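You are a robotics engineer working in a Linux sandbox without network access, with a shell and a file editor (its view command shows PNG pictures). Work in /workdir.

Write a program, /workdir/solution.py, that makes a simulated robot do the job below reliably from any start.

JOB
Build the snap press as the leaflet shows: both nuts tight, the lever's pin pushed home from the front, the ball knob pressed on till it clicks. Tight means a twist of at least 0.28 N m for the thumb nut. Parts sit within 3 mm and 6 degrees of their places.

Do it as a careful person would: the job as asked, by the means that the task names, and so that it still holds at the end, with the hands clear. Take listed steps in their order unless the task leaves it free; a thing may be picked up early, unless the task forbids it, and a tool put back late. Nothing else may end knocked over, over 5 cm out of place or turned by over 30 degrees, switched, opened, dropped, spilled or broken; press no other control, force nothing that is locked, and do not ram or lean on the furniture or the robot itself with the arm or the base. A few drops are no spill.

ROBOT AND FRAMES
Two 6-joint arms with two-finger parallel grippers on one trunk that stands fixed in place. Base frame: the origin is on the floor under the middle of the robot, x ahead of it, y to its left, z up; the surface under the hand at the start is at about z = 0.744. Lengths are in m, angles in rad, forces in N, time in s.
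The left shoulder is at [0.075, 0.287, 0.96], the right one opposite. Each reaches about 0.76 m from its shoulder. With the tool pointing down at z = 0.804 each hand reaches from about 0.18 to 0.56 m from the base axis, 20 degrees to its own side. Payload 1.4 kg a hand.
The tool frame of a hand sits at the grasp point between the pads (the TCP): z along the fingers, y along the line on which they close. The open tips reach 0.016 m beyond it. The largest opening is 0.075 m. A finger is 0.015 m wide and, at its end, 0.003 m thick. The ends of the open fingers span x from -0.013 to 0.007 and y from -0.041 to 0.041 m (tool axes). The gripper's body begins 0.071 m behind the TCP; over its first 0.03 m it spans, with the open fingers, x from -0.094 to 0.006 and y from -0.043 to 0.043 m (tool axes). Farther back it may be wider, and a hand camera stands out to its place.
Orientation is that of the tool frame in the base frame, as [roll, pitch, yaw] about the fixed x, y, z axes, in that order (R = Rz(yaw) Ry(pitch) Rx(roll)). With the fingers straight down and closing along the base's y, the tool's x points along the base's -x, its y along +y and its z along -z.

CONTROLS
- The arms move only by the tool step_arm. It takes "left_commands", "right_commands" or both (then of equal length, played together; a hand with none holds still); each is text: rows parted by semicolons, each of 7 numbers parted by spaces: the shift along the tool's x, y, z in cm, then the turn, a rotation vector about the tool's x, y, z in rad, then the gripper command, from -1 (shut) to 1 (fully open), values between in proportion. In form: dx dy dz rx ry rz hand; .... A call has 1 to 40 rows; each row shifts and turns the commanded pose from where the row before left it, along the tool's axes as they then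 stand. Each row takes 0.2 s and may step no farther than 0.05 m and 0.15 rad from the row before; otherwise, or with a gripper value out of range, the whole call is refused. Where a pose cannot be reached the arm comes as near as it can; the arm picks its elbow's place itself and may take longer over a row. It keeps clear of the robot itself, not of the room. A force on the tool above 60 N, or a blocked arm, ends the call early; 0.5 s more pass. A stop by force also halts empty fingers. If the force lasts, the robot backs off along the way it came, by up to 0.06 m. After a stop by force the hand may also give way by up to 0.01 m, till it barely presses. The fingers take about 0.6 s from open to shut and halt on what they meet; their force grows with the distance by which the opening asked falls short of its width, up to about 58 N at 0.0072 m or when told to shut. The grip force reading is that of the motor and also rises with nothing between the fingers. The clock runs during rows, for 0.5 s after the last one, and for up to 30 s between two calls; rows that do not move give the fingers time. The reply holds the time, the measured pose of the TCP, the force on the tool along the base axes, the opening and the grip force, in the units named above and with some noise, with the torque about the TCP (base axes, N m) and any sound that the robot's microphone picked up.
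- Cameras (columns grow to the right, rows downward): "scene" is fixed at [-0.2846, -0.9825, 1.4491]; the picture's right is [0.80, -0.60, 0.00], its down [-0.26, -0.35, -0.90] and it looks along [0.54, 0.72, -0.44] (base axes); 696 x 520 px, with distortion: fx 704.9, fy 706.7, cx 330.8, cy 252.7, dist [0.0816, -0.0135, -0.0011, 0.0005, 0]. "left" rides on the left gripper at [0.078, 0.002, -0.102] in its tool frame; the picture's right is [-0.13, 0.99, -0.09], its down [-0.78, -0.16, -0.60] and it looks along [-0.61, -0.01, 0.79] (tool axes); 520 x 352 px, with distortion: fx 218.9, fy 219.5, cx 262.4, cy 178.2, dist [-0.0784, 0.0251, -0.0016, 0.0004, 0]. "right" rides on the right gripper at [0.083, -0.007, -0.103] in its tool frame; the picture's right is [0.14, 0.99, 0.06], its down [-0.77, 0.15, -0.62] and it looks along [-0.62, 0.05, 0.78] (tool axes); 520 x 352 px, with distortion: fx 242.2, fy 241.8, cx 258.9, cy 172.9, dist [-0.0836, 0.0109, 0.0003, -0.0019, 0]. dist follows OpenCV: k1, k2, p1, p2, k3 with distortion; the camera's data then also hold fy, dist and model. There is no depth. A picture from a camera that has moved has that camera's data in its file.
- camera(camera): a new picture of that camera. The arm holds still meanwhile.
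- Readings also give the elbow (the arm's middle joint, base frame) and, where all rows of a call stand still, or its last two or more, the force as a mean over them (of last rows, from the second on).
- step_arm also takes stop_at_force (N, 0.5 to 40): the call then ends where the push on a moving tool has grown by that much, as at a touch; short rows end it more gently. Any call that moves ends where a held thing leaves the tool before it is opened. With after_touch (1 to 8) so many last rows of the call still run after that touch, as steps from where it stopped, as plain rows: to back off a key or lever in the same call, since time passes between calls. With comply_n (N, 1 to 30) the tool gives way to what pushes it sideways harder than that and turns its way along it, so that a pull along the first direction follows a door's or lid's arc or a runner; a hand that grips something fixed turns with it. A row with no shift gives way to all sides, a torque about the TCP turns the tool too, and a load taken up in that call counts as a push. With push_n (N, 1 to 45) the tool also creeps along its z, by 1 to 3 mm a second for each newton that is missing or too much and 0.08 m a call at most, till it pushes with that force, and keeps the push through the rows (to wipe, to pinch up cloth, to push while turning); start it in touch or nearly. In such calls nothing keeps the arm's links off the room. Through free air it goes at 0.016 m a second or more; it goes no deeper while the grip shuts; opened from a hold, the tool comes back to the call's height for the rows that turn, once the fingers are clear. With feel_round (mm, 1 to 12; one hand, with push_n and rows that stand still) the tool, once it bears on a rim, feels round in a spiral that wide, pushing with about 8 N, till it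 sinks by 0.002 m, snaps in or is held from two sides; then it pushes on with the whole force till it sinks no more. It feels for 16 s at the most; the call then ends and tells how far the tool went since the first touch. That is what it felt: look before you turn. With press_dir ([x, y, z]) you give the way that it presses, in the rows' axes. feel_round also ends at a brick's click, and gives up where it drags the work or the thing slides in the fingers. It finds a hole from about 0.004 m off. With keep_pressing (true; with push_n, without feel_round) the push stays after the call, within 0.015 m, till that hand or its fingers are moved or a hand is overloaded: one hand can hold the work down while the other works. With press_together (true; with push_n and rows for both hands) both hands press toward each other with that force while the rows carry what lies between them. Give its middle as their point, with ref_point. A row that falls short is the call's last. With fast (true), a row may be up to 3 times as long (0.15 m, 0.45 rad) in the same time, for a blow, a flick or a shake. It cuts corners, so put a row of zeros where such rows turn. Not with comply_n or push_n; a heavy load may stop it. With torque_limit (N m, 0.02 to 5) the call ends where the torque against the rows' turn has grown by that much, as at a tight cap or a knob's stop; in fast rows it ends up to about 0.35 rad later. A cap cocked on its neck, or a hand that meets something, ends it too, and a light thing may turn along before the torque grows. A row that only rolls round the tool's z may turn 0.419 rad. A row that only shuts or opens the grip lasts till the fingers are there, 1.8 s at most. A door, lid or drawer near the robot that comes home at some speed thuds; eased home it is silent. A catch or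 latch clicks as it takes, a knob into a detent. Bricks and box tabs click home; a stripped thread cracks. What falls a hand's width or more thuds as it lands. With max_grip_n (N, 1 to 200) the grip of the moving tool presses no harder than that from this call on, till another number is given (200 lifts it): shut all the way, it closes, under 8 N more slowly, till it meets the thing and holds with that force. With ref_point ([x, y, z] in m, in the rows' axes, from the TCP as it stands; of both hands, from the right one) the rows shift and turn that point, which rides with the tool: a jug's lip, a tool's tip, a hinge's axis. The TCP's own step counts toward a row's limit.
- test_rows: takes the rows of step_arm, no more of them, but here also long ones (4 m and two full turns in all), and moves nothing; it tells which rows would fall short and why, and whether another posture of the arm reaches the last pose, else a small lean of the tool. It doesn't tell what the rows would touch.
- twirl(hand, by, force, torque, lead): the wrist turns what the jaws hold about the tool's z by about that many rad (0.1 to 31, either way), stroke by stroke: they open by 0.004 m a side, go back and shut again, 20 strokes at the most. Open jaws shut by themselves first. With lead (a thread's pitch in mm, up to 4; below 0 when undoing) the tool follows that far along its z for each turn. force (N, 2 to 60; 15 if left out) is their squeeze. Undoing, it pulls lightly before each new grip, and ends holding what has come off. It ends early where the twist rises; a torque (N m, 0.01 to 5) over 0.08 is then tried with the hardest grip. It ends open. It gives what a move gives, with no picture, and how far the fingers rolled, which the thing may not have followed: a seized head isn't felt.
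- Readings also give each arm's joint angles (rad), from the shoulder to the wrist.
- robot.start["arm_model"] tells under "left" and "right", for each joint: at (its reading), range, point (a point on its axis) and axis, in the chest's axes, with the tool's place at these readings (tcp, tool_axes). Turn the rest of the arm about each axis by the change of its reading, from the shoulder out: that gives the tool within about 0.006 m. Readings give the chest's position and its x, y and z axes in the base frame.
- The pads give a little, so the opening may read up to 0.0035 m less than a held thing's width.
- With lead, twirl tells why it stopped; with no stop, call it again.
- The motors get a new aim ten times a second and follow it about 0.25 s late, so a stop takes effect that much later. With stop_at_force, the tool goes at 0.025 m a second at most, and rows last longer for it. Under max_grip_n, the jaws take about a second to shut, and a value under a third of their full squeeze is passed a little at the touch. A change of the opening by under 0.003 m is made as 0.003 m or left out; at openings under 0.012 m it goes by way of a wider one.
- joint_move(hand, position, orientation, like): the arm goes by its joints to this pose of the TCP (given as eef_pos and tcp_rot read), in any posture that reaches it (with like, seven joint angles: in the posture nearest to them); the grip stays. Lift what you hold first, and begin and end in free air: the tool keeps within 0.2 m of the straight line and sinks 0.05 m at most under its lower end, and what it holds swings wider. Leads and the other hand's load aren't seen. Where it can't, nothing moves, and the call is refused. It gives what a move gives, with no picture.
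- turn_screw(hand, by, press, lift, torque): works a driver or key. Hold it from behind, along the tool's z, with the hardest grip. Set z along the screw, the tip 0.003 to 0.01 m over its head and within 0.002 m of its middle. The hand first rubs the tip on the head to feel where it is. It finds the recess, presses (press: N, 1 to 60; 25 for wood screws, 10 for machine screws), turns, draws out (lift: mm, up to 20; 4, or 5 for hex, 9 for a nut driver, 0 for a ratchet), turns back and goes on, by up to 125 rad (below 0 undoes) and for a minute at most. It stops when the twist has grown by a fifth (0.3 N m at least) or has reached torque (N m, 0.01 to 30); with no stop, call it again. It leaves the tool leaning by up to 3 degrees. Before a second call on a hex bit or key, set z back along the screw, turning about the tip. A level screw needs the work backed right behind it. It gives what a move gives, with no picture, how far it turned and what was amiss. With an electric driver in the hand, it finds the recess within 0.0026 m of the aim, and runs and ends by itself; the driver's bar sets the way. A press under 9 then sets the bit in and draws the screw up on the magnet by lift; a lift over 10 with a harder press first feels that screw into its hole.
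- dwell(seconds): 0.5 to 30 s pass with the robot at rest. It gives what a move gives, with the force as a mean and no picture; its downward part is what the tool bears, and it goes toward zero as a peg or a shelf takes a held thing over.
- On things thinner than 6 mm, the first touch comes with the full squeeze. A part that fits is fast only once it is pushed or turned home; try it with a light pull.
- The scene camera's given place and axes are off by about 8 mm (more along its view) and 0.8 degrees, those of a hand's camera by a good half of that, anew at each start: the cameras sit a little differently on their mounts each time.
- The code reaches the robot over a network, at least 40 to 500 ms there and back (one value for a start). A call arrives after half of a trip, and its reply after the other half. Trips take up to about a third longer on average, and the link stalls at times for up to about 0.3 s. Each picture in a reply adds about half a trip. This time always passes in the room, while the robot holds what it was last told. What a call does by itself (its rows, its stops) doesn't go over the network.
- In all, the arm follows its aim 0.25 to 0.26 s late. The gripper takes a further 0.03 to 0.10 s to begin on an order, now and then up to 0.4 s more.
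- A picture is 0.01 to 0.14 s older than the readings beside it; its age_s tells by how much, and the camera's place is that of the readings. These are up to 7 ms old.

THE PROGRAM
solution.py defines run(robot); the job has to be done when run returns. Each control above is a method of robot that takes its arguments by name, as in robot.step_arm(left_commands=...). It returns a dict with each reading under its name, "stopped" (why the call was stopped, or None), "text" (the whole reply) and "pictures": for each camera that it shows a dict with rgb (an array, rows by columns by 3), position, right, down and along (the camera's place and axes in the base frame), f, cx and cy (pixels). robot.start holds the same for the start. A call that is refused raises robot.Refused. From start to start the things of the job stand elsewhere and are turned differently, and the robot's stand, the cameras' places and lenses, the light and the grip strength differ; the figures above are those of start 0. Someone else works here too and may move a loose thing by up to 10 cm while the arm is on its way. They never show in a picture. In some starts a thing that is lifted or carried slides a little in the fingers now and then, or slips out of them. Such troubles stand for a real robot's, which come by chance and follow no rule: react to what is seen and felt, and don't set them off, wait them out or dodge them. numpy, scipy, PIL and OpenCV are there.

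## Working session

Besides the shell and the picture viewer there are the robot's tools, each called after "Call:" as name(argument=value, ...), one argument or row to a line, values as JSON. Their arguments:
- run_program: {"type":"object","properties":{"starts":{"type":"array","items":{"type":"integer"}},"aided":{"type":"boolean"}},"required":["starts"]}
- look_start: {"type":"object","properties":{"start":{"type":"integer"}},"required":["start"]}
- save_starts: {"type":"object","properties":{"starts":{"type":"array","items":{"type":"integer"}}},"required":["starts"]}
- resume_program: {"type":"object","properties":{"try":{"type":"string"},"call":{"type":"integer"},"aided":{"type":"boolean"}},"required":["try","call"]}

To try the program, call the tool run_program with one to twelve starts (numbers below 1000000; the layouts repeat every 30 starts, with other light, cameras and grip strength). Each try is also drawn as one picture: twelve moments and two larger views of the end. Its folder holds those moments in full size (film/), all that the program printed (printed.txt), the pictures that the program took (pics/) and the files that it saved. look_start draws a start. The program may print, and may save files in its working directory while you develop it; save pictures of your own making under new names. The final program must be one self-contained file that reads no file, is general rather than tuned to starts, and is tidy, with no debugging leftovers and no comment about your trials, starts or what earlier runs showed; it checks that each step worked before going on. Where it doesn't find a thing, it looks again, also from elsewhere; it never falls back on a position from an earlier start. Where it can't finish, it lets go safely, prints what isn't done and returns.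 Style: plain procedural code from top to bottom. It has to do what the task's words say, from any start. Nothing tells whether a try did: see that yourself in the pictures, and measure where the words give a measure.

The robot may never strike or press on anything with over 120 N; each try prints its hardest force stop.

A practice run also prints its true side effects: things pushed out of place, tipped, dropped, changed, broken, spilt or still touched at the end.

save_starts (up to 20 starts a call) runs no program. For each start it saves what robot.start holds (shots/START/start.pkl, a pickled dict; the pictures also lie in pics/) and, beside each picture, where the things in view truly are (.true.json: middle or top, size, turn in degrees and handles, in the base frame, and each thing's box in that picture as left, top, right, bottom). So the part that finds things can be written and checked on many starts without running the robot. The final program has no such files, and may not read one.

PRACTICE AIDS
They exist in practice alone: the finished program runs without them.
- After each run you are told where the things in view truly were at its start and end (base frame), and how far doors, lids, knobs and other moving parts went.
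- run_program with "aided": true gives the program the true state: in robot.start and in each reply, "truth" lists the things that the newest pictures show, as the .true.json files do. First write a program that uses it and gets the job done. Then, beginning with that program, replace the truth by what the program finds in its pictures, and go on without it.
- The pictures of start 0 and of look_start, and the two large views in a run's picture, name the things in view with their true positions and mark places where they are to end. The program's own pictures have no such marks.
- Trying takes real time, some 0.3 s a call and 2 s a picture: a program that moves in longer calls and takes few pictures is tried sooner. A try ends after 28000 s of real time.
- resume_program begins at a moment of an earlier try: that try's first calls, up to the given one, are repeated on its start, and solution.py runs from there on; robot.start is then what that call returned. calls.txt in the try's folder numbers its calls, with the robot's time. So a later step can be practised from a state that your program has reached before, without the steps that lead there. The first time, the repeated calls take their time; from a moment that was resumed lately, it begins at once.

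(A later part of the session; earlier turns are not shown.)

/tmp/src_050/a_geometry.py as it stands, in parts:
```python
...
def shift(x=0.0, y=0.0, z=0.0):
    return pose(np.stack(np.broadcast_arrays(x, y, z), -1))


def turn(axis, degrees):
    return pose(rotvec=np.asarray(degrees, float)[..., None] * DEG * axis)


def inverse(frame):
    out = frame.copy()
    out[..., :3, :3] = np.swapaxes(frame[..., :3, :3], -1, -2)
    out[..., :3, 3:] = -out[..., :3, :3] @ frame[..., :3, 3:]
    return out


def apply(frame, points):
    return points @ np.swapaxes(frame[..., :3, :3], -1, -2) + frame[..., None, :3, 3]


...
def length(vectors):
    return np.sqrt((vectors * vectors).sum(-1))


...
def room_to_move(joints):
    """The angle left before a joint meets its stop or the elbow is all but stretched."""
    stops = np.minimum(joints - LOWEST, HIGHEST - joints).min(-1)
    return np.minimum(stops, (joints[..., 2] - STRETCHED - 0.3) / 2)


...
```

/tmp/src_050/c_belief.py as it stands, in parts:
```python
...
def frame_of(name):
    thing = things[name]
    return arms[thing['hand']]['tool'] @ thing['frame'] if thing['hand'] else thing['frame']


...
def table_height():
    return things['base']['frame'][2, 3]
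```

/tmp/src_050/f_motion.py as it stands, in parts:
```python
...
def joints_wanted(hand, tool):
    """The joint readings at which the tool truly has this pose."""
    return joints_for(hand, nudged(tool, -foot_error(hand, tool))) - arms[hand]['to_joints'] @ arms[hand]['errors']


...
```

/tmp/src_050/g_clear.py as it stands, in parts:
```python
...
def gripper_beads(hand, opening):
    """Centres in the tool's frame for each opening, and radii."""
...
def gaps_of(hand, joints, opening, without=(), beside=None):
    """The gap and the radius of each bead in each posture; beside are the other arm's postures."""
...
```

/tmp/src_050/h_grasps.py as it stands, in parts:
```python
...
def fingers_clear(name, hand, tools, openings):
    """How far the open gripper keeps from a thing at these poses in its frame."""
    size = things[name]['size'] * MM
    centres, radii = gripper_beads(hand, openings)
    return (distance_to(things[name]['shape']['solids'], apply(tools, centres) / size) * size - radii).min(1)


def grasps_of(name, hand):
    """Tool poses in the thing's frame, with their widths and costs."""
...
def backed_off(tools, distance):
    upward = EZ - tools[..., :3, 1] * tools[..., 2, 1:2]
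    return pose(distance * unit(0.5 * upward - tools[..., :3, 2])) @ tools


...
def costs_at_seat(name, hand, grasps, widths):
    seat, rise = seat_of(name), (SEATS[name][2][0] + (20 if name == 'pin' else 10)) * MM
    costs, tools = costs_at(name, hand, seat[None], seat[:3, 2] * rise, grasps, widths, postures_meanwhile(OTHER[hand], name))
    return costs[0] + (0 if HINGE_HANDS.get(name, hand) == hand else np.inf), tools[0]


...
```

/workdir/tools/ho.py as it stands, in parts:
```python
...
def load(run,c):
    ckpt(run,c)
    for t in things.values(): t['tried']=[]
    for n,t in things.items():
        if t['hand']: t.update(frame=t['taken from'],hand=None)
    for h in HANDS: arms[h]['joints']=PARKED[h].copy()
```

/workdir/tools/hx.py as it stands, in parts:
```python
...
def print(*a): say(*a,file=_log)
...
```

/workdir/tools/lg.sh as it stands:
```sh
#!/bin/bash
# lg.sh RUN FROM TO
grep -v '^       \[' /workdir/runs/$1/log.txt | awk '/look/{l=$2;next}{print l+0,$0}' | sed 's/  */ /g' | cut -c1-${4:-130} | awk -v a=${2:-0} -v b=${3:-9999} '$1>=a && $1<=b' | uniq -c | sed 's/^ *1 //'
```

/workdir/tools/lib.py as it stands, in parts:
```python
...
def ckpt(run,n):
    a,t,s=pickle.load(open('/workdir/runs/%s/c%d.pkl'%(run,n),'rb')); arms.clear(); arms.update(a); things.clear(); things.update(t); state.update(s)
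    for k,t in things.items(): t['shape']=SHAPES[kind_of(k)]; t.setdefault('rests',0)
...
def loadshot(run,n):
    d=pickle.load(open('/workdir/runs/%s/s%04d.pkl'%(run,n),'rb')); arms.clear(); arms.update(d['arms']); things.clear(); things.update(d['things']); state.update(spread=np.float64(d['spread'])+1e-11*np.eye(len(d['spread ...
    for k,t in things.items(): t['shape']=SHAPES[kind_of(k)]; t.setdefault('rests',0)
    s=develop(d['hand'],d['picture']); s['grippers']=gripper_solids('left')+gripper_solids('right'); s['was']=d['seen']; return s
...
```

```bash
cd /workdir; cat src/h_grasps.py
```

```text
# ---------------------------------------------------------------- grasps

PAD = 0.01
ROUND = turn(EZ, np.arange(0, 360, 15))
TWO_WAYS = turn(EZ, [0, 180])
# For each kind: the turns that leave it as it is, and its pinches as (point in mm, closing axis, width, cost).
PINCHES = {
    'die table': (TWO_WAYS, [((0, y, 10), EX, 52, abs(y) / 60) for y in (0, 14, -14, 28, -28)]
                  + [((x, 28.2, z), EY, 27.5, z / 16) for x, z in ((0, 10.5), (3.5, 12), (-3.5, 12))]),
    'lower die': (ROUND, [((0, 0, 9.5), EX, 22, 0), ((0, 0, 5), EX, 22, 0.5), ((0, 0, 12), EX, 22, 0.5), ((0, 0, -9), EX, 11.5, 1),
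                          ((0, 0, -1), EZ, 24, 3)]),
    'fence': (TWO_WAYS, [((0, y, 23), EX, 16, abs(y) / 60) for y in (0, 16, -16, 32, -32)]
              + [((0, y, 13.5), EZ, 27, 0.5) for y in (0, 25)]),
    'spring': (ROUND, [((0, 0, 36), EX, 20.4, 0), ((0, 0, 43), EX, 20.4, 0.3), ((0, 0, 12), EX, 20.4, 3), ((0, 0, 25), EZ, 50, 5)]),
    'guide bar': (TWO_WAYS, [((0, y, z), EX, 30, abs(y) / 60 + z / 30) for y in (0, 20, -20, 40, -40) for z in (4, 10)]
                  + [((0, y, 6), EZ, 12, 1) for y in (18, -18)]),
    'ram': (ROUND, [((0, 0, 42), EX, 12, 0), ((0, 0, 54), EX, 12, 0.3), ((0, 3, 36), EX, 12, 0.6), ((0, 0, 4), EX, 20, 3)]),
    'head': (pose()[None], [((0, y, z), EX, 30, abs(y + 5) / 60 + z / 60) for y in (-45, -25, -5, 15, 35) for z in (4, 10)]
             + [((0, -25, 46), EX, 24, 0.2)] + [((x, -25, 51), EY, 24, 0.2 + abs(x) / 20) for x in (0, 6, -6)]
             + [((0, y, 7), EZ, 14, 0.6) for y in (10, 30)]),
    'nut': (ROUND, [((0, 0, 10), EX, 28, 0), ((5, 0, 6.5), EZ, 13, 4)]),
    'lever': (turn(EY, [0, 180]), [((0, y, z), axis, width, abs(y - 62) / 80 + z / 10)
                                   for y in (45, 62, 80, 98) for z, axis, width in ((0, EX, 10), (5, EX, 10), (0, EZ, 18))]),
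    'pin': (ROUND, [((0, 0, 9.5), EX, 17.5, 0), ((0, 0, 12.5), EX, 17.5, 0.5), ((0, 0, -17), EX, 7.6, 2)]),
    'knob': (ROUND, [((0, 0, 11.5), EX, 33.2, 0), ((0, 0, 14), EX, 33.2, 0.4)]),
}
# For each part, in the leaflet's order: what it sits on, its place there, and the heights over
# that place (mm) at which it has to find an opening on its way down.
SEATS = {
    'die table': ('base', shift(z=17), (14,)),
    'lower die': ('base', shift(z=31), (13,)),
    'fence': ('base', shift(39, 0, 17), (18,)),
    'spring 1': ('base', shift(0, 70, 17), (110, 85)),
    'spring 2': ('base', shift(0, -70, 17), (110, 85)),
    'guide bar': ('base', shift(z=67), (60, 35)),
    'ram': ('guide bar', shift(z=12), (26,)),
    'head': ('base', shift(z=102), (39, 25)),
    'nut 1': ('base', shift(0, 70, 116), (12,)),
    'nut 2': ('base', shift(0, -70, 116), (12,)),
    'lever': ('head', pose(PIVOT), (20,)),
    'pin': ('head', pose(PIVOT) @ shift(x=-12) @ turn(EY, -90), (27,)),
    'knob': ('lever', shift(y=138) @ turn(EX, -90), (20,)),
}
ON_PEGS = {'lower die': 13, 'ram': 26, 'pin': 27, 'spring': 6, 'nut': 6}
NEVER_STAND = {'lower die': 68, 'ram': 94, 'pin': 90}
HINGE_HANDS = {'lever': 'left', 'pin': 'right'}
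JAW_PLAY = 0.005
PASSING, DARING = 12, 7
SWIVELS = (0, 10, -10, 20, -20, 30, -30, 45, -45, 55, -55)
SKEWS = {'die table': (SWIVELS, (0,)), 'fence': (SWIVELS, (0, 14, -14, 26, -26))}


def fingers_clear(name, hand, tools, openings):
    """How far the open gripper keeps from a thing at these poses in its frame."""
    size = things[name]['size'] * MM
    centres, radii = gripper_beads(hand, openings)
    return (distance_to(things[name]['shape']['solids'], apply(tools, centres) / size) * size - radii).min(1)


def grasps_of(name, hand):
    """Tool poses in the thing's frame, with their widths and costs."""
    size = things[name]['size'] * MM
    symmetries, pinches = PINCHES[kind_of(name)]
    which, flip, tilt = grid(range(len(pinches)), (0,) if symmetries is ROUND else (0, 180), np.arange(0, 360, 7.5))
    points, axes, widths, costs = [np.array(column, float)[which] for column in zip(*pinches)]
    tools = pose(points * size, np.cross(EY, axes) * np.pi / 2) @ turn(EZ, flip) @ turn(EY, tilt) @ shift(z=-PAD)
    free = fingers_clear(name, hand, tools, widths * size + 2 * JAW_PLAY) > 0.001
    return tools[free], widths[free] * size, costs[free]


def backed_off(tools, distance):
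    upward = EZ - tools[..., :3, 1] * tools[..., 2, 1:2]
    return pose(distance * unit(0.5 * upward - tools[..., :3, 2])) @ tools


def rest_posture(hand):
    return arms[hand]['joints'] if any(map(is_engaged, held_by(hand))) else PARKED[hand]


def postures_meanwhile(hand, name):
    """Where an arm is while the other brings a part to its seat: at rest, or at the hinge with its other part."""
    for held in set(held_by(hand)) - {name}:
        return joints_wanted(hand, over_seat(held, np.outer((0, 0.03), EZ)))
    if name == 'lever' and hand == HINGE_HANDS['pin']:
        (costs,), (tools,) = costs_at('pin', hand, seat_of('pin')[None], np.zeros(3), *grasps_of('pin', hand)[:2])
        return joints_wanted(hand, tools[[costs.argmin()]])
    return rest_posture(hand)[None]


def cost_of(name, hand, tools, openings, lifts, beside=None):
    """How hard it is to reach tool poses with open fingers, and to raise the thing by lifts from there."""
    ease = np.minimum((0.3 - tools[:, 2, 2]) * 5, 1)
    beside = rest_posture(OTHER[hand])[None] if beside is None else beside
    stages = [tools, backed_off(tools, 0.035), pose(lifts) @ tools]
    possible = np.flatnonzero(ease > 0)
    for stage in stages:
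        ease[possible] = np.minimum(ease[possible], room_to_move(joints_wanted(hand, stage[possible])) / 0.2)
        possible = np.flatnonzero(ease > 0)
    for stage in stages:
        for part in np.array_split(possible, len(possible) // 1500 + 1) if len(possible) else ():
            gaps, radii = gaps_of(hand, joints_wanted(hand, stage[part]), openings[part], [name] + held_by(hand), beside)
            ease[part] = np.minimum(ease[part], (gaps / np.minimum(radii, 0.015)).min(1))
        possible = np.flatnonzero(ease > 0)
    facing = (tools[:, :2, 0] * unit(tools[:, :2, 3] - FOOT[hand][:2])).sum(1)
    return np.where(ease > 0, 0.5 / np.maximum(ease, 0.01) - 0.5 + 0.6 * (1 + tools[:, 2, 2]) + 0.1 * (1 + facing), np.inf)


def costs_at(name, hand, frames, rise, grasps, widths, beside=None):
    """The cost of each grasp with the thing at each frame, and the tool poses that go with it."""
    tools = (frames[:, None] @ PINCHES[kind_of(name)][0])[:, None] @ grasps[:, None]
    openings = np.broadcast_to(widths[:, None] + 2 * JAW_PLAY, tools.shape[:3])
    costs = cost_of(name, hand, tools.reshape(-1, 4, 4), openings.ravel(), rise, beside).reshape(tools.shape[:3])
    for tried in things[name]['tried']:
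        costs += 1.5 * ((np.abs(tools - tried) * (1, 1, 1, 10)).max((-2, -1)) < 0.3)
    return costs.min(2), np.take_along_axis(tools, costs.argmin(2)[..., None, None, None], 2)[:, :, 0]


def seat_of(name):
    return placed(*SEATS[name][:2])


def leading_end(name):
    return scaled(shift(z=things[name]['shape']['low'][2]), things[name]['size'])


def offset_of(name):
    """How far the leading end of a part is from its place, in the seat's axes."""
    return (inverse(seat_of(name) @ leading_end(name)) @ frame_of(name) @ leading_end(name))[:3, 3]


def is_engaged(name):
    """Whether a part has entered the opening that leads to its seat."""
    offset = offset_of(name)
    return length(offset[:2]) < 0.008 and -0.01 < offset[2] < SEATS[name][2][0] * MM and frame_of(name)[:3, 2] @ seat_of(name)[:3, 2] > 0.95


def costs_at_seat(name, hand, grasps, widths):
    seat, rise = seat_of(name), (SEATS[name][2][0] + (20 if name == 'pin' else 10)) * MM
    costs, tools = costs_at(name, hand, seat[None], seat[:3, 2] * rise, grasps, widths, postures_meanwhile(OTHER[hand], name))
    return costs[0] + (0 if HINGE_HANDS.get(name, hand) == hand else np.inf), tools[0]


def lift_for(name):
    return EZ * (ON_PEGS.get(kind_of(name), 0) + 15) * MM * (not is_engaged(name))


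def resting_places(name):
    """Frames in which the thing could be set down on a free part of the table."""
    kind, thing = kind_of(name), things[name]
    count = len(PINCHES[kind][0])
    x, y = grid(np.arange(-0.14, 0.15, 0.02), np.arange(-0.46, 0.45, 0.02))
    x, y = x + RANDOM.uniform(-0.01, 0.01, len(x)), y + RANDOM.uniform(-0.01, 0.01, len(x))
    up, yaws = frame_of(name)[2, :3], turn(EZ, np.arange(0, 360, 30))
    if kind in NEVER_STAND:
        stances = list(yaws @ turn(EX, NEVER_STAND[kind]))
    else:
        stances = list(yaws[:12 if kind == 'lever' else -(-12 // count)])
        stances += list(yaws @ turn(EY, -90 * np.sign(up[0]))) * bool(abs(up[0]) > 0.8 and count < 3)
    places = []
    for rest in np.array(stances) @ pose(-thing['shape']['middle'] * MM):
        frames = frame_of('base') @ shift(x, y, -thing_beads(name, rest)[0][:, 2].min()) @ rest
        centres, radii = thing_beads(name, frames)
        room = np.minimum(gaps_to_room(centres, radii, [name], floor=False), apply(inverse(frame_of('base')), centres)[..., 0] - TABLE_FRONT).min(1)
        reach = np.sort([length(frames[:, :2, 3] - at[:2]) for at in FOOT.values()], 0)
        merit = np.where(room > 0.012, 8 * room - np.abs(reach[0] - 0.38) - 0.5 * np.abs(reach[1] - 0.38), -1)
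        places += list(frames[best_apart(merit, np.c_[x, y] / 0.06, 8 if len(stances) == 1 else 3)])
    return np.array(places).reshape(-1, 4, 4)


def onward_costs(name, regrasp, aside=False):
    """For each hand its grasps, their widths and what it costs to reach the seat with them; also
    resting places and what it costs to reach the seat from these."""
    options, places = {}, resting_places(name) if regrasp else np.zeros((0, 4, 4))
    for hand in HANDS:
        grasps, widths, costs = grasps_of(name, hand)
        if set(held_by(hand)) <= {name}:
            options[hand] = dict(grasps=grasps, widths=widths, own=costs, onward=2 * (costs + costs_at_seat(name, hand, grasps, widths)[0]))
    from_place = np.full(len(places), np.inf)
    if len(places):
        sunk = shift(z=-0.0025 * (name == 'lever')) @ places
        at_place = {hand: costs_at(name, hand, sunk, 0.02 * EZ, option['grasps'], option['widths'])[0] for hand, option in options.items()}
        for toll in (0, 0, np.inf if aside else 0):
            from_place = np.min([(at_place[hand] + option['onward']).min(1) for hand, option in options.items()], 0)
            from_place += np.clip(things[name]['rests'] + 1, 2, 8)
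            for hand, option in options.items():
                option['onward'] = np.minimum(option['onward'] + toll, option['own'] + (at_place[hand] + from_place[:, None]).min(0))
    return options, places, from_place


def first_hold(name, hand, option, darings=(0,), swivels=(0,), leans=(0,)):
    """A hand's best hold on a thing where it lies. Fingers that come askew turn the thing into line as they shut;
    daring ones open less and reach less deep."""
    frame, symmetries = frame_of(name), PINCHES[kind_of(name)][0]
    which, turned, daring, swivel, lean = grid(range(len(option['grasps'])), range(len(symmetries)), darings, swivels, leans)
    grasps, widths, skew = symmetries[turned] @ option['grasps'][which], option['widths'][which], np.hypot(swivel, lean) * DEG
    tools = frame @ grasps @ shift(z=PAD)
    turns = (np.outer(swivel, EZ) + lean[:, None] * np.cross(tools[:, :3, 1], EZ)) * DEG
    tools = nudged(tools, np.c_[0 * turns, turns]) @ shift(z=-PAD)
    openings = np.minimum((widths + 2 * JAW_PLAY - 0.006 * daring + 0.02 * np.sin(skew)) / np.cos(skew), OPEN)
    deeper = shift(z=widths / 2 * np.tan(np.abs(lean) * DEG) - 0.0035 * daring)
    tools, grasps = tools @ deeper, grasps @ deeper
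    costs = cost_of(name, hand, tools, openings, lift_for(name)) + option['onward'][which] + 6 * skew + DARING * daring
    for best in np.argsort(costs):
        entry = inverse(frame) @ tools[best]
        swung = gaps_to_room(*thing_beads(name, np.array([frame, tools[best] @ inverse(grasps[best])])), [name], floor=False).min(1)
        if not skew[best] or np.isinf(costs[best]) or fingers_clear(name, hand, entry, openings[best]) > 0.0015 and swung[1] > min(swung[0], 0.002):
            return dict(cost=costs[best], hand=hand, grasp=grasps[best], width=widths[best], entry=entry, opening=openings[best])


def choose_grasp(name, aside=False):
    """The hold that best begins a thing's way to its seat; aside, that way leads by a resting place."""
    for regrasp in (aside, True):
        options = onward_costs(name, regrasp, aside)[0]
        options, variants = (with_passing(options), [(0, 1), *SKEWS.get(name, ())]) if regrasp else (options, ())
        hold = min((first_hold(name, hand, option, *variants) for hand, option in options.items()), key=lambda hold: hold['cost'])
        if hold['cost'] < 3 or regrasp:
            return hold


def with_passing(options):
    """The options if the part may also be passed to the other hand in the air."""
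    rest = {hand: min(options[hand]['onward'].min(), 16) if hand in options else 6 for hand in HANDS}
    return {hand: dict(option, onward=np.minimum(option['onward'], PASSING + option['own'] + rest[OTHER[hand]]))
            for hand, option in options.items()}


def meeting(name):
    """The posture in which a held part is best offered to the other hand, and that hand's hold on it."""
    giver, held, count = things[name]['hand'], things[name]['frame'], 40000
    taker, symmetries = OTHER[giver], PINCHES[kind_of(name)][0]
    option = with_passing(onward_costs(name, True)[0])[taker]
    which, turned = grid(range(len(option['grasps'])), range(len(symmetries)))
    grasps, widths = symmetries[turned] @ option['grasps'][which], option['widths'][which]
    ((fingers,), radii), (others, _) = gripper_beads(giver, arms[giver]['width'] + JAW_PLAY), gripper_beads(taker, widths + 3 * JAW_PLAY)
    apart = np.array([(cdist(centres, fingers) - radii - radii[:, None]).min() for centres in apply(held @ grasps, others)])
    costs = np.where(apart > 0.002, option['onward'][which] + 0.02 / np.clip(apart, 0.002, 0.015), 1000)
    picks = RANDOM.choice(np.argsort(costs)[:max((costs < 1000).sum(), 1)], count)
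    given = pose(RANDOM.uniform((0.28, -0.1, 0.95), (0.46, 0.1, 1.15), (count, 3)))
    given = given @ pointing(*RANDOM.uniform((-120, 0, -110), (120, 105, 110), (count, 3)).T)
    taken = given @ held @ grasps[picks]
    offers, takes = [joints_wanted(hand, np.stack([tools, backed_off(tools, 0.035)], 1)) for hand, tools in ((giver, given), (taker, taken))]
    room = np.minimum(room_to_move(offers), room_to_move(takes)).min(1)
    costs = np.where(room > 0.05, costs[picks] + 0.3 / np.clip(room, 0.05, 0.4), 1000)
    for k in np.argsort(costs)[:min((costs < 1000).sum(), 400)]:
        hold = dict(hand=taker, grasp=grasps[picks[k]], entry=grasps[picks[k]], width=widths[picks[k]], opening=widths[picks[k]] + 3 * JAW_PLAY)
        gaps, sizes = gaps_of(taker, takes[k], hold['opening'], [name], offers[k])
        if (gaps > 0.5 * sizes - 0.003).all() and gaps_to_room(*arm_beads(giver, offers[k], arms[giver]['width'])).min() > 0.02:
            print('meeting', name, giver, costs[k].round(1), option['onward'][which][picks[k]].round(1), (apart[picks[k]] * 1000).round(1), room[k].round(2))
            return offers[k, 0], hold
    return None, None
```

```bash
cd /workdir; grep -n "'lever'\|'parts board'" src/b_shapes.py; grep -n -A3 "'parts board':" src/b_shapes.py; ls runs/050_start93/a07[0-3]*; python tools/mm.py 050_start93 0.55 2 729 731 733 736 2>&1 | tail -1
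```

```text
110:    'lever': shape('dark', box((-5, 5), (-9, 110), (-9, 9)), bore(4.2, (-5, 5), axis=EX),
116:    'parts board': shape('wood', box((-114, 114), (-73, 73), (0, 6)), box((-114, 114), (43, 52.5), (6, 17.5)),
116:    'parts board': shape('wood', box((-114, 114), (-73, 73), (0, 6)), box((-114, 114), (43, 52.5), (6, 17.5)),
117-                         box((-114, 114), (-52.5, -43), (6, 17.5))),
118-    'other board': shape('wood', box((-57, 57), (-57, 57), (0, 13.5)), (box((-46, 46), (-46, 46), (13.5, 42))[0], [])),
119-    'leaflet': shape('paper', prism(apply(EASEL, np.transpose(grid((0, 308), (-214, 214), (-3, 0))))),
runs/050_start93/a0709l.jpg
runs/050_start93/a0711l.jpg
runs/050_start93/a0713l.jpg
runs/050_start93/a0717l.jpg
runs/050_start93/a0725l.jpg
runs/050_start93/a0727l.jpg
runs/050_start93/a0729l.jpg
runs/050_start93/a0731l.jpg
runs/050_start93/a0733l.jpg
runs/050_start93/a0737l.jpg
```

```bash
cd /workdir; cat tools/mm.py; python tools/mm.py 050_start93 0.5 2 729 731 733 737 2>&1 | tail -1; sed -n 108,113p src/b_shapes.py
```

```text
"""mm.py RUN scale cols [crop x0,y0,x1,y1] n n n : montage of annotated pictures"""
import sys,glob,cv2,numpy as np
run,k,cols=sys.argv[1],float(sys.argv[2]),int(sys.argv[3]); a=sys.argv[4:]; crop=None; ims=[]
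for x in a:
    if ',' in x: crop=eval(x); continue
    if '_start' in x: run=x; continue
    f=min(glob.glob('/workdir/runs/%s/a[0-9]*.jpg'%run),key=lambda f:abs(int(f[-9:-5])-int(x))) if x.isdigit() else '/workdir/runs/%s/%s'%(run,x); im=cv2.imread(f)
    if crop: im=im[crop[1]:crop[3],crop[0]:crop[2]]
    im=cv2.resize(im,None,fx=k,fy=k,interpolation=cv2.INTER_AREA if k<1 else cv2.INTER_CUBIC); cv2.putText(im,x,(3,13),0,.45,(0,255,0)); ims.append(im)
while len(ims)%cols: ims.append(ims[0]*0)
cv2.imwrite('/workdir/view/a.png',np.vstack([np.hstack(ims[i:i+cols]) for i in range(0,len(ims),cols)]))
                  bore(6.4, (0, 14)), bore(4.1, (-12, 12), PIVOT, EX), *[bore(4.4, (0, 14), at) for at in POSTS]),
    'nut': shape('dark', rod(13.4, (0, 13)), bore(5.9, (0, 13)), bore(4.3, (0, 13))),
    'lever': shape('dark', box((-5, 5), (-9, 110), (-9, 9)), bore(4.2, (-5, 5), axis=EX),
                   rod(5, (110, 133), axis=EY), rod(8, (133, 138), axis=EY), rod(5, (138, 158), axis=EY), painted=3),
    'pin': shape('yellow', rod(8.75, (0, 13.4)), rod(3.8, (-27, 0))),
    'knob': shape('red', ball(16.6, 13.8), bore(9.2, (0,)), bore(5.4, (0,))),
```

View /workdir/view/a.png

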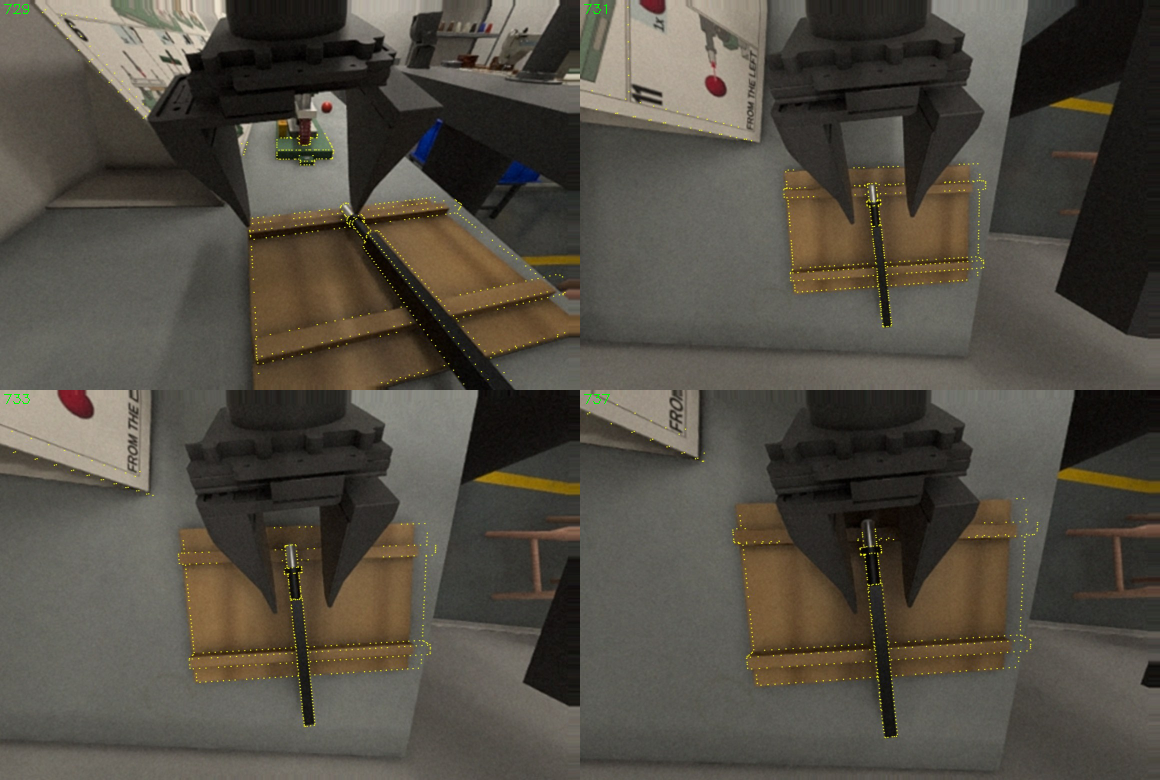

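```bash
cd /workdir; tools/lg.sh 050_start93 0 709 100 | grep -v 'confirm\|carry\|find_near\|entered\|DONE' | tail -42; sed -n '712,718p' runs/050_start93/calls.txt | cut -c1-260; cat src/l_nuts.py
```

```text
489 stroke 6.3 mm 0.02 Nm 0.0264 11.1 [ 0.9 0. -1.2]
489 stroke 5.5 mm 0.01 Nm 0.0267 15.4 [0. 0.2 0.1]
489 stroke 4.7 mm 0.01 Nm 0.0267 15.4 [ 1.6 -0.6 -0.2]
489 stroke 3.9 mm -0.01 Nm 0.0264 9.7 [ 1.8 -1.3 0.7]
489 stroke 3.2 mm 0.03 Nm 0.0264 11.2 [ 1.6 -1.7 1.7]
489 stroke 2.4 mm 0.02 Nm 0.0267 15.0 [ 1.3 -0.4 -0.6]
489 stroke 1.6 mm 0.00 Nm 0.0264 15.4 [ 2.5 -0.7 -0.4]
489 stroke 0.8 mm 0.29 Nm 0.0264 15.3 [ 2.8 -1.9 0.4]
489 stroke 0.8 mm 0.48 Nm 0.0258 54.6 [-4.5 0.5 0.4]
489 stroke 0.7 mm 0.76 Nm 0.0258 54.2 [-4.7 0.1 0.6]
536 CHECKPOINT 536 9 nut 2 t=1099
536 pick nut 2 right 0.2 skew 0
545 grip nut 2 right w 27.3 26.1 s 0.975 [ 0.4 -0.1 0.3]
579 tighten nut 2 left 11 8 7.3
582 stroke 7.0 mm 0.01 Nm 0.0261 13.0 [ 3.2 -1.2 1.3]
582 stroke 6.7 mm 0.05 Nm 0.0267 13.1 [ 0.4 -0.9 0.8]
582 stroke 6.5 mm 0.01 Nm 0.0264 9.3 [-1.2 0.8 0.8]
582 stroke 6.2 mm 0.03 Nm 0.0267 16.1 [ 2.4 -2.2 1.7]
582 stroke 6.0 mm -0.04 Nm 0.0264 9.2 [0.6 0. 0.1]
582 stroke 5.7 mm 0.03 Nm 0.0267 15.4 [ 1.7 -1.7 1.7]
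582 stroke 5.5 mm 0.05 Nm 0.0261 8.9 [-1. 0. -0.2]
582 stroke 5.2 mm 0.08 Nm 0.0267 13.7 [-0.6 -0.7 0.3]
582 stroke 5.0 mm 0.03 Nm 0.0261 8.1 [-0.3 -1.5 0.7]
582 stroke 4.7 mm 0.05 Nm 0.0267 12.9 [ 0. -1. 0.5]
582 stroke 4.5 mm 0.05 Nm 0.0261 8.4 [ 0.8 -2.1 0.5]
582 stroke 4.2 mm 0.01 Nm 0.0267 13.9 [0.1 0.5 0.9]
582 stroke 3.9 mm 0.05 Nm 0.0261 11.7 [-0.1 -1.2 1.7]
582 stroke 3.7 mm -0.03 Nm 0.0267 14.2 [-0.9 -1. 1.9]
582 stroke 3.4 mm 0.03 Nm 0.0261 8.4 [-0.5 -0.8 -0.2]
582 stroke 3.2 mm 0.07 Nm 0.0267 13.7 [ 0.2 -0.4 1.9]
582 stroke 2.9 mm 0.04 Nm 0.0261 8.1 [-1.6 -0.7 1. ]
582 stroke 2.7 mm 0.03 Nm 0.0267 13.6 [ 0.3 -0.6 1. ]
582 stroke 2.4 mm 0.04 Nm 0.0261 7.8 [-1.7 -0.3 -0.6]
582 stroke 2.2 mm 0.05 Nm 0.0267 13.5 [-1.9 -0.8 -0.4]
582 stroke 1.9 mm 0.06 Nm 0.0261 7.9 [-1. -0.4 0.1]
582 stroke 1.7 mm 0.02 Nm 0.0267 12.9 [-1.6 0.8 0.1]
582 stroke 1.4 mm 0.04 Nm 0.0261 8.1 [-1.7 -0.1 -0.4]
582 stroke 1.2 mm 0.33 Nm 0.0261 11.3 [ 0.4 -0.6 0.8]
582 stroke 1.1 mm 0.44 Nm 0.0264 54.0 [ 1. -2.3 0.3]
582 stroke 1.1 mm 0.65 Nm 0.0264 54.0 [ 0.1 -1.2 0.2]
709 CHECKPOINT 709 10 pin t=1479
709 pick lever left 4.3 skew 0
712 1489.6 s step_arm
713 1490.1 s camera
714 1492.3 s step_arm
715 1494.0 s step_arm
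716 1496.0 s step_arm
717 1496.4 s camera
718 1498.8 s step_arm
# ---------------------------------------------------------------- the nuts

TIGHT = 0.28
PITCH = 1.25
STEP = 7.5
STROKE = turn(EZ, -np.arange(0, 600, STEP))


def stroke_costs(name, hand, grasp, width):
    return cost_of(name, hand, seat_of(name) @ STROKE @ grasp, np.full(len(STROKE), width + 3 * JAW_PLAY), 0.02 * EZ)


def widest_stroke(name):
    """The hand that turns a nut farthest at one go, and its tool poses in the seat's frame."""
    strokes = []
    for hand, grasp, width in [(hand, *hold) for hand in HANDS for hold in zip(*grasps_of(name, hand)[:2])]:
        costs = stroke_costs(name, hand, grasp, width)
        for limit in (1.2, 5):
            for run in np.split(np.arange(len(STROKE)), np.flatnonzero(costs > limit)):
                if len(run) > 3:
                    strokes.append((len(run) / limit * (limit + 0.8 - costs[run[1:]].mean()) / limit, hand, STROKE[run[1:]] @ grasp))
    if not strokes:
        raise Trouble('no hand can turn the ' + name)
    return max(strokes, key=lambda stroke: stroke[0])[1:]


def start_thread(name, mouth):
    """Turns a nut on a little and tries it with a light pull."""
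    for angle in (0, -15, -30):
        low = move_part(name, (mouth - 0.003) * EZ, angle * DEG * EZ, -2.5 * EZ)
    high = move_part(name, low + 0.004 * EZ, -30 * DEG * EZ, 3.5 * EZ)
    return high[2] < low[2] + 0.0025 and length(high[:2]) < 0.006


def tighten(name):
    """Runs a nut down with a grip that slips on it once it is snug, then twists it tight with the full grip."""
    hand, tools = widest_stroke(name)
    arm, size, snug = arms[hand], things[name]['size'] * MM, False
    width, height = 28 * size, max(offset_of(name)[2], 0)
    print('tighten', name, hand, len(tools), round(np.arccos(-tools[0, 2, 2]) / DEG), round(height * 1000, 1))
    park(OTHER[hand])
    arm['opening'] = width + 3 * JAW_PLAY
    go(hand, joints_wanted(hand, backed_off(seat_of(name) @ shift(z=height) @ tools[0], 0.035)))
    if look(hand)['seen'].get(name, 1) < 0.2:
        things[name]['lost'] = True
        raise Trouble('the %s is not to be seen on its stud' % name)
    for _ in range(int(16 * 360 / STEP / (len(tools) - 1))):
        stroke = seat_of(name) @ shift(z=max(height, 0) + 0.001) @ tools
        glide(hand, stroke[0], 0.006)
        set_jaws(hand, 0 if snug else width - 0.003)
        if arm['width'] < width - 0.005:
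            break
        for part in np.array_split(stroke[1:], len(stroke) - 1 if snug else 1):
            kept_hold = follow(hand, joints_wanted(hand, part), np.zeros(6))
            height -= len(part) * STEP / 360 * PITCH * size
            twist, squeeze = arm['torque'][2], arm['squeeze']
            print('      stroke %.1f mm %.2f Nm' % (height * 1000, twist), arm['width'], arm['squeeze'], arm['force'])
            if twist > 2 * TIGHT:
                break
        if snug and twist > 2 * TIGHT:
            things[name]['fast'] = True
            break
        set_jaws(hand, width + 3 * JAW_PLAY)
        follow(hand, joints_wanted(hand, stroke[::-1]))
        snug = twist > 0.6 * TIGHT or height < -0.0015 or not kept_hold or squeeze < 2
    withdraw(hand, width + 3 * JAW_PLAY)
    find_in_seat(name, [look(hand, ['base', 'head'])], things[name]['fast'])
```

```bash
cd /workdir; sed -n '717,724p' runs/050_start93/calls.txt | cut -c1-100 | tr '\n' ';'; echo; grep -H '^grip' runs/0[3-5]*/log.txt | awk '{n=NF; for(i=1;i<=NF;i++) if($i=="w"){a=$(i+1);b=$(i+2)}; if (b-a>1.2 && b>3) print}' | grep -v 050_start93 | cut -c6-110; cd tools; python - <<'E'
from lib import *
for n in (717,737,756):
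    s=loadshot('050_start93',n)
    T=inverse(frame_of('lever'))@arms['left']['tool']; print(n,(T[:3,3]*1000).round(1),T[:3,:3].round(2).tolist(),arms['left']['width'],arms['left']['joints'].round(2))
print(state['readings']['text'][:900])
E
```

```text
717 1496.4 s camera;718 1498.8 s step_arm;719 1500.5 s step_arm;720 1502.0 s step_arm;721 1503.8 s step_arm;722 1505.5 s step_arm;723 1507.4 s step_arm;724 1511.5 s step_arm;
040_start53/log.txt:grip pin right w 16.9 22.4 s 0.968 [0.  1.  0.2]
041_start64/log.txt:grip die table left w 26.5 54.8 s 0.963 [-0.9  0.1 -0.7]
041_start64/log.txt:grip die table left w 26.5 54.5 s 0.963 [0.1 0.9 0.8]
041_start64/log.txt:grip die table left w 26.5 58.1 s 0.965 [-0.5  0.2  0. ]
041_start64/log.txt:grip die table left w 26.5 54.5 s 0.964 [-0.5  3.7 -3. ]
045_start105/log.txt:grip lever left w 9.9 13.0 s 0.990 [ 1.3  0.1 -0.1]
045_start77/log.txt:grip die table left w 50.6 53.5 s 0.972 [-0.8 -0.2 -1.5]
045_start77/log.txt:grip die table left w 50.5 54.3 s 0.972 [-1.8  1.9 -2.3]
045_start77/log.txt:grip die table left w 50.6 53.7 s 0.973 [-0.6 -0.5 -1.3]
045_start77/log.txt:grip knob right w 32.2 38.6 s 0.971 [2.9 0.6 1.9]
045_start98/log.txt:grip pin left w 17.2 19.9 s 0.984 [-2.  -0.1 -1. ]
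050_start96/log.txt:grip lever left w 9.9 13.2 s 0.986 [ 0.8 -0.7 -0.2]
050_start96/log.txt:grip lever left w 9.9 12.6 s 0.986 [0.6 0.1 0.5]
050_start96/log.txt:grip lever left w 9.9 13.2 s 0.987 [0.1 0.  2. ]
050_start96/log.txt:grip lever left w 9.9 12.6 s 0.986 [-0.2  0.4  0.9]
050_start96/log.txt:grip lever left w 9.9 12.6 s 0.986 [ 0.3 -0.8  0.6]
050_start96/log.txt:grip lever left w 9.9 12.3 s 0.986 [-0.5 -0.4  0.5]
050_start96/log.txt:grip lever left w 9.9 12.3 s 0.987 [ 0.2 -0.7 -0.4]
050_start96/log.txt:grip lever left w 9.9 12.3 s 0.987 [ 0.1 -1.   0.9]
717 [  1.1 106.3  20.2] [[0.01, -1.0, 0.0], [-0.71, -0.0, -0.7], [0.7, 0.0, -0.71]] 0.0354 [-0.11  0.88  0.19  0.91  0.71  0.94]
737 [  3.2 104.4  17. ] [[-0.0, -1.0, 0.01], [-0.71, -0.0, -0.71], [0.71, -0.01, -0.71]] 0.036 [-0.11  0.9   0.19  0.92  0.71  0.97]
756 [  1.7 105.1  16.7] [[-0.0, -1.0, 0.01], [-0.71, -0.0, -0.71], [0.71, -0.01, -0.71]] 0.036 [-0.11  0.89  0.21  0.87  0.73  0.95]
time: 1588.6
left_eef_pos: [0.3711, 0.4044, 0.7859]
left_tcp_rot: [3.094, -0.822, 1.937]
left_ft_force: [-0.9, -1.7, 0.1]
left_ft_torque: [-0.02, -0.03, -0.01]
left_width: 0.036
left_grip_force: 0.1
left_joint angles: [0.112, 0.89, 0.0, 1.782, 0.878, 2.306, -0.955]
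left_elbow: [0.284, 0.2749, 1.1261]
right_eef_pos: [0.3232, -0.3411, 1.0364]
right_tcp_rot: [3.136, 0.154, 2.964]
right_ft_force: [0.4, -0.1, 0.2]
right_ft_torque: [0.01, -0.01, 0.01]
right_width: 0.036
right_grip_force: 0.1
right_joint angles: [-0.161, 0.026, 0.0, 1.559, 1.403, 1.567, 0.017]
right_elbow: [0.0872, -0.3039, 1.2239]
left joints allow a turn about the tool's z of: [1.047, -3.142]
chest position: [-0.0002, -0.0, 0.9598]
chest axes: [[1.0, 0.0, 0.0], [0.0, 1.0, 0.0], [0.0, 0.0, 1.0]]
```

```bash
cd /workdir/tools; python - <<'E'
from lib import *
s=loadshot('050_start93',717)
import glob,re
prof=np.array([(16,-4,4),(14,-6,6),(10,-10,7),(5,-15,7),(-1,-19,7),(-8,-25,7),(-17,-31,7),(-29,-40,9),(-45,-52,11),(-64,-95,10)])[::-1]
poly=np.float32(np.vstack([prof[:,[1,0]],prof[::-1][:,[2,0]]]))
def proud(name,tool,w):
    f=things[name]['shape']; P=apply(inverse(tool),f['edges'][:,:3]*things[name]['size']*MM)*1000
    P=P[np.abs(P[:,1])>w*500+0.9]
    return min([-cv2.pointPolygonTest(poly,(float(p[0]),float(p[2])),True) for p in P[np.abs(P[:,1])<w*500+6]],default=99)
t,w,c=grasps_of('lever','left'); g=fingers_clear('lever','left',t,w+0.01)*1000; d=np.array([proud('lever',a,b) for a,b in zip(t,w)])
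for lo,hi in ((-99,-3),(-3,0),(0,2),(2,4),(4,8),(8,999)):
    m=(d>lo)&(d<=hi); print(lo,hi,m.sum(),np.percentile(g[m],(0,25,50,75,100)).round(1))
for name in SEATS:
    t,w,c=grasps_of(name,'left'); d=np.array([proud(name,a,b) for a,b in zip(t[::3],w[::3])]); print(name,len(d),(d<0).sum(),(d<2).sum(),sorted(set((w[::3][d<0]*1000).round())))
for run in ('050_start96','045_start105','050_start93'):
    last=None
    for l in open('/workdir/runs/%s/log.txt'%run):
        if 'look' in l: last=int(l.split()[1])
        if l.startswith('grip lever') and last<900:
            loadshot(run,last); T=inverse(frame_of('lever'))@backed_off(arms['left']['tool'],-0.005); print(run[4:],last,l.split()[5],round(proud('lever',T,0.0098),1),end='; ')
E
```

```text
-99 -3 41 [1.2 1.3 1.6 2.1 2.9]
-3 0 3 [3.6 3.7 3.8 3.8 3.8]
0 2 12 [2.6 3.  3.7 4.2 4.3]
2 4 4 [3.2 3.2 3.5 3.9 4.2]
4 8 15 [3.2 3.9 4.2 4.4 4.5]
8 999 817 [1.1 3.8 4.4 4.4 4.5]
die table 170 0 5 []
lower die 71 0 5 []
fence 217 0 0 []
spring 1 64 0 0 []
spring 2 64 0 0 []
guide bar 295 0 0 []
ram 56 4 4 [np.float64(12.0)]
head 354 0 1 []
nut 1 32 0 0 []
nut 2 32 0 0 []
lever 298 14 19 [np.float64(10.0)]
pin 44 1 2 [np.float64(7.0)]
knob 32 0 0 []
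start96 774 9.6 -8.4; start96 794 13.2 -5.0; start96 812 12.6 -0.4; start96 832 13.2 0.7; start96 851 12.6 -9.3; start96 870 12.6 0.9; start96 888 12.3 0.2; start105 714 13.0 1.0; start105 732 9.5 -12.4; start93 717 13.3 -7.1; start93 737 13.0 -10.4; start93 756 13.0 -10.6; start93 775 13.3 -10.2; start93 795 12.8 -10.8; start93 815 13.0 -10.4; start93 834 13.3 -11.0; start93 854 13.0 -10.4; start93 873 13.0 -10.3; start93 892 13.0 -10.0; 
```

```bash
cd /workdir/tools; python - <<'E'
from lib import *
import glob,re,collections
loadshot('050_start93',717); t,w,c=grasps_of('lever','left'); t=t[w<0.012]; t=np.concatenate([t,turn(EY,180)@t])
R=collections.defaultdict(list)
for f in glob.glob('/workdir/runs/0[45]*/log.txt'):
    run=f.split('/')[-2]; last=None
    for l in open(f):
        if '   look' in l: last=int(l.split()[1])
        if l.startswith('grip lever') and float(l.split()[4])<12 and float(l.split()[5])>4:
            try: d=pickle.load(open('/workdir/runs/%s/s%04d.pkl'%(run,last),'rb'))
            except Exception: continue
            h=l.split()[2]; L=d['things']['lever']
            if L['hand']: continue
            B=backed_off(L['frame']@t,0.005); k=(np.abs(B-d['arms'][h]['tool'])*(1,1,1,20)).sum((1,2)).argmin()
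            p=apply(inverse(t[k]),np.array([[0,0.1355*0.975,0]]))[0]*1000
            R[(int(round(p[2]/3)*3),int(round(p[0]/3)*3))].append(float(l.split()[5]))
for k in sorted(R):
    if abs(k[1])<60: print('z %d x %d'%k,len(R[k]),min(R[k]),max(R[k]),'FAIL'*(max(R[k])>11.5),end=' | ')
E
```

```text
z -60 x 54 1 9.8 9.8  | z -42 x 51 3 8.9 9.2  | z -36 x 54 2 9.0 9.2  | z -33 x 33 3 9.2 9.5  | z -33 x 57 2 9.0 9.4  | z -30 x 36 1 9.7 9.7  | z -24 x 42 1 9.0 9.0  | z -21 x -45 1 9.5 9.5  | z -18 x -48 3 9.5 9.5  | z -18 x 21 1 9.3 9.3  | z -18 x 45 1 8.9 8.9  | z -15 x 27 5 9.0 9.7  | z -12 x -51 2 9.6 9.6  | z -12 x -30 15 12.8 13.3 FAIL | z -12 x 30 4 9.2 9.5  | z -9 x -33 9 9.6 13.2 FAIL | z -9 x 33 1 9.0 9.0  | z -3 x -51 1 9.4 9.4  | z -3 x -33 1 9.2 9.2  | z -3 x 33 1 9.7 9.7  | z 0 x -54 1 9.7 9.7  | z 3 x 54 1 9.4 9.4  | z 60 x -51 1 9.1 9.1  | 
```

```bash
cd /workdir/tools; python - <<'E'
from lib import *
loadshot('050_start93',717); t,w,c=grasps_of('lever','left'); t=t[w<0.012]; w=w[w<0.012]
C=np.array([0,0.1355*0.975,0]); ce,ra=gripper_beads('left',w); g=(length(apply(t,ce)-C)-ra).min(1)*1000
p=apply(inverse(t),C[None])[:,0]*1000
for z,x in ((-12,-30),(-9,-33),(-3,-33),(-21,-45),(-18,-48),(-18,21),(-15,27),(-33,33)):
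    m=(np.abs(p[:,2]-z)<=1.6)&(np.abs(p[:,0]-x)<=1.6); print(z,x,g[m].round(1))
print([(k,(g>k).sum()) for k in (0,10,12,14,16)])
ckpt('050_start92',127)
for n in things: print(n,things[n]['lost'],(apply(inverse(frame_of('base')),frame_of(n)[None,:3,3])[0]*1000).round(),end='; ')
print(frame_of('base')[:3,3],table_height())
for h in HANDS:
    g,w,c=grasps_of('fence',h); k=costs_at_seat('fence',h,g,w); print(h,np.sort(k[0]+c)[:6].round(1))
    T=k[1][(k[0]+c).argmin()]; 
    for S in (T,backed_off(T,0.035),shift(z=0.028)@T):
        j=joints_wanted(h,S[None]); ga,r=gaps_of(h,j,np.array([0.026]),['fence']); e=(ga/np.minimum(r,0.015))[0]; print('  ',room_to_move(j).round(2),j.round(2),e.min().round(2),e.argmin(),(ga[0,e.argmin()]*1000).round(1))
E
grep -n "tried" ../src/*.py | cut -c1-170; ../tools/lg.sh 050_start92 258 9999 110 | grep -v 'find_near\|confirm\|grip' | head -70 | cut -d' ' -f1-7 | tr '\n' ';'
```

```text
-12 -30 [5.6 5.6 5.5 5.6]
-9 -33 [8.6 8.6 8.6 8.7]
-3 -33 [11.7 11.7 11.9 12. ]
-21 -45 [10.7]
-18 -48 [14.4 14.4]
-18 21 [17.  17.  17.2 17.1]
-15 27 [20.2 20.2 20.4 20.4]
-33 33 [26.2 26.2]
[(0, np.int64(588)), (10, np.int64(538)), (12, np.int64(525)), (14, np.int64(521)), (16, np.int64(509))]
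base False [0. 0. 0.]; leaflet 1 False [118.  -3.   0.]; leaflet 2 False [ 117. -684.    0.]; spring 1 False [ -61. -281.   23.]; spring 2 False [ -75. -161.   16.]; peg board False [ -46. -244.    0.]; rack False [  58. -236.   -0.]; nut 1 False [ -12. -212.   28.]; nut 2 False [ -17. -322.   23.]; lower die False [-0. -0. 31.]; ram False [  75. -291.   36.]; pin False [  84. -234.   19.]; parts board False [-56. 300.  -0.]; other board False [  17. -560.    0.]; head False [106. 349.  -2.]; guide bar False [-121.  299.   17.]; lever False [-28. 389.  26.]; die table False [ 0.  0. 17.]; fence False [  49. -455.   -1.]; knob False [-128. -250.   -0.]; [0.518 0.034 0.742] 0.7421206412208998
left [ 9.5  9.5 12.4 12.4  inf  inf]
   [0.12] [[-0.39  1.21 -0.78  0.85 -0.68  1.03]] -3.81 81 -57.1
   [0.13] [[-0.36  1.14 -0.77  0.93 -0.69  1.06]] -3.82 64 -57.4
   [0.1] [[-0.39  1.18 -0.83  0.93 -0.68  1.03]] -3.59 64 -53.8
right [inf inf inf inf inf inf]
   [-0.89] [[ 0.67  2.18 -1.33 -2.42 -0.01 -2.25]] -8.39 81 -125.8
   [-0.92] [[ 0.67  2.22 -1.33 -2.46 -0.01 -2.25]] -9.43 81 -141.5
   [-0.85] [[ 0.67  2.15 -1.33 -2.39 -0.01 -2.25]] -7.49 81 -112.4
../src/c_belief.py:145:    thing = things.setdefault(name, dict(slots=slots, shape=SHAPES[kind_of(name)], built=name == 'base', fast=False, tried=[], rests=0))
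../src/h_grasps.py:113:    for tried in things[name]['tried']:
../src/h_grasps.py:114:        costs += 1.5 * ((np.abs(tools - tried) * (1, 1, 1, 10)).max((-2, -1)) < 0.3)
../src/k_fitting.py:57:        return press_in(name, mouth - depth, most + min(3 * len(things[name]['tried']), 12))
../src/k_fitting.py:98:    things[name]['tried'].append(over_seat(name, np.zeros(3)))
../src/m_job.py:10:    if np.max(np.abs(offset_of(name) + 0.002 * EZ) - (0.004, 0.004, 0.006)) > 0 and len(things[name]['tried']) % 3:
262 carry fence inf;262 aside fence 21.2;270 Trying again: the fence does not;276 pick fence left 15.1 skew 0;288 carry fence inf;288 aside fence 19.1;288 meeting fence left 28.2 26.0 14.2;304 carry fence inf;304 aside fence 1000;304 meeting fence right 17.0 14.6 12.6;321 carry fence inf;321 aside fence 22.8;321 meeting fence left 30.6 28.5 23.5;338 carry fence inf;338 aside fence 1000;338 meeting fence right 10.3 8.2 23.1;355 carry fence inf;355 aside fence 19.5;370 pick fence left 9.7 skew 0;382 carry fence inf;382 aside fence 16.4;390 Trying again: the fence does not;396 pick fence left 12.9 skew 0;408 carry fence 4.4;408 aside fence 14.6;408 [409] stopped in row 6 (left;408 Trying again: the fence slipped out;425 pick fence right 28.4 skew 0;440 carry fence inf;440 aside fence 100.0;440 meeting fence right 25.3 23.2 18.1;456 carry fence inf;456 aside fence 24.1;456 meeting fence left 30.1 28.0 17.0;473 carry fence inf;473 aside fence 1000;473 meeting fence right 23.0 20.9 17.5;490 carry fence inf;490 aside fence 23.5;493 slid? fence [0.27] [0.46 0.69];493 Trying again: the fence has turned;493 carry fence inf;493 aside fence 1000;493 meeting fence left 24.0 22.0 21.1;509 carry fence inf;509 aside fence 22.7;509 meeting fence right 30.6 28.5 15.8;527 carry fence inf;527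 aside fence 1000;527 meeting fence left 26.5 24.4 17.4;544 carry fence inf;544 aside fence 31.9;544 meeting fence right 30.6 28.5 16.9;561 carry fence inf;561 aside fence 1000;561 meeting fence left 23.5 21.4 15.1;579 carry fence inf;579 aside fence 22.8;588 Trying again: the fence does not;595 pick fence left 23.9 skew 0;607 carry fence inf;607 aside fence 20.7;607 meeting fence left 27.1 25.0 22.4;607 [608] stopped in row 10 (left;607 Trying again: the fence slipped out;607 [609] heard: thud;670 pick head left 3.2 skew 0;683 aside head 3.0;691 Trying again: the fence is not;752 pick head left 3.1 skew 0;
```

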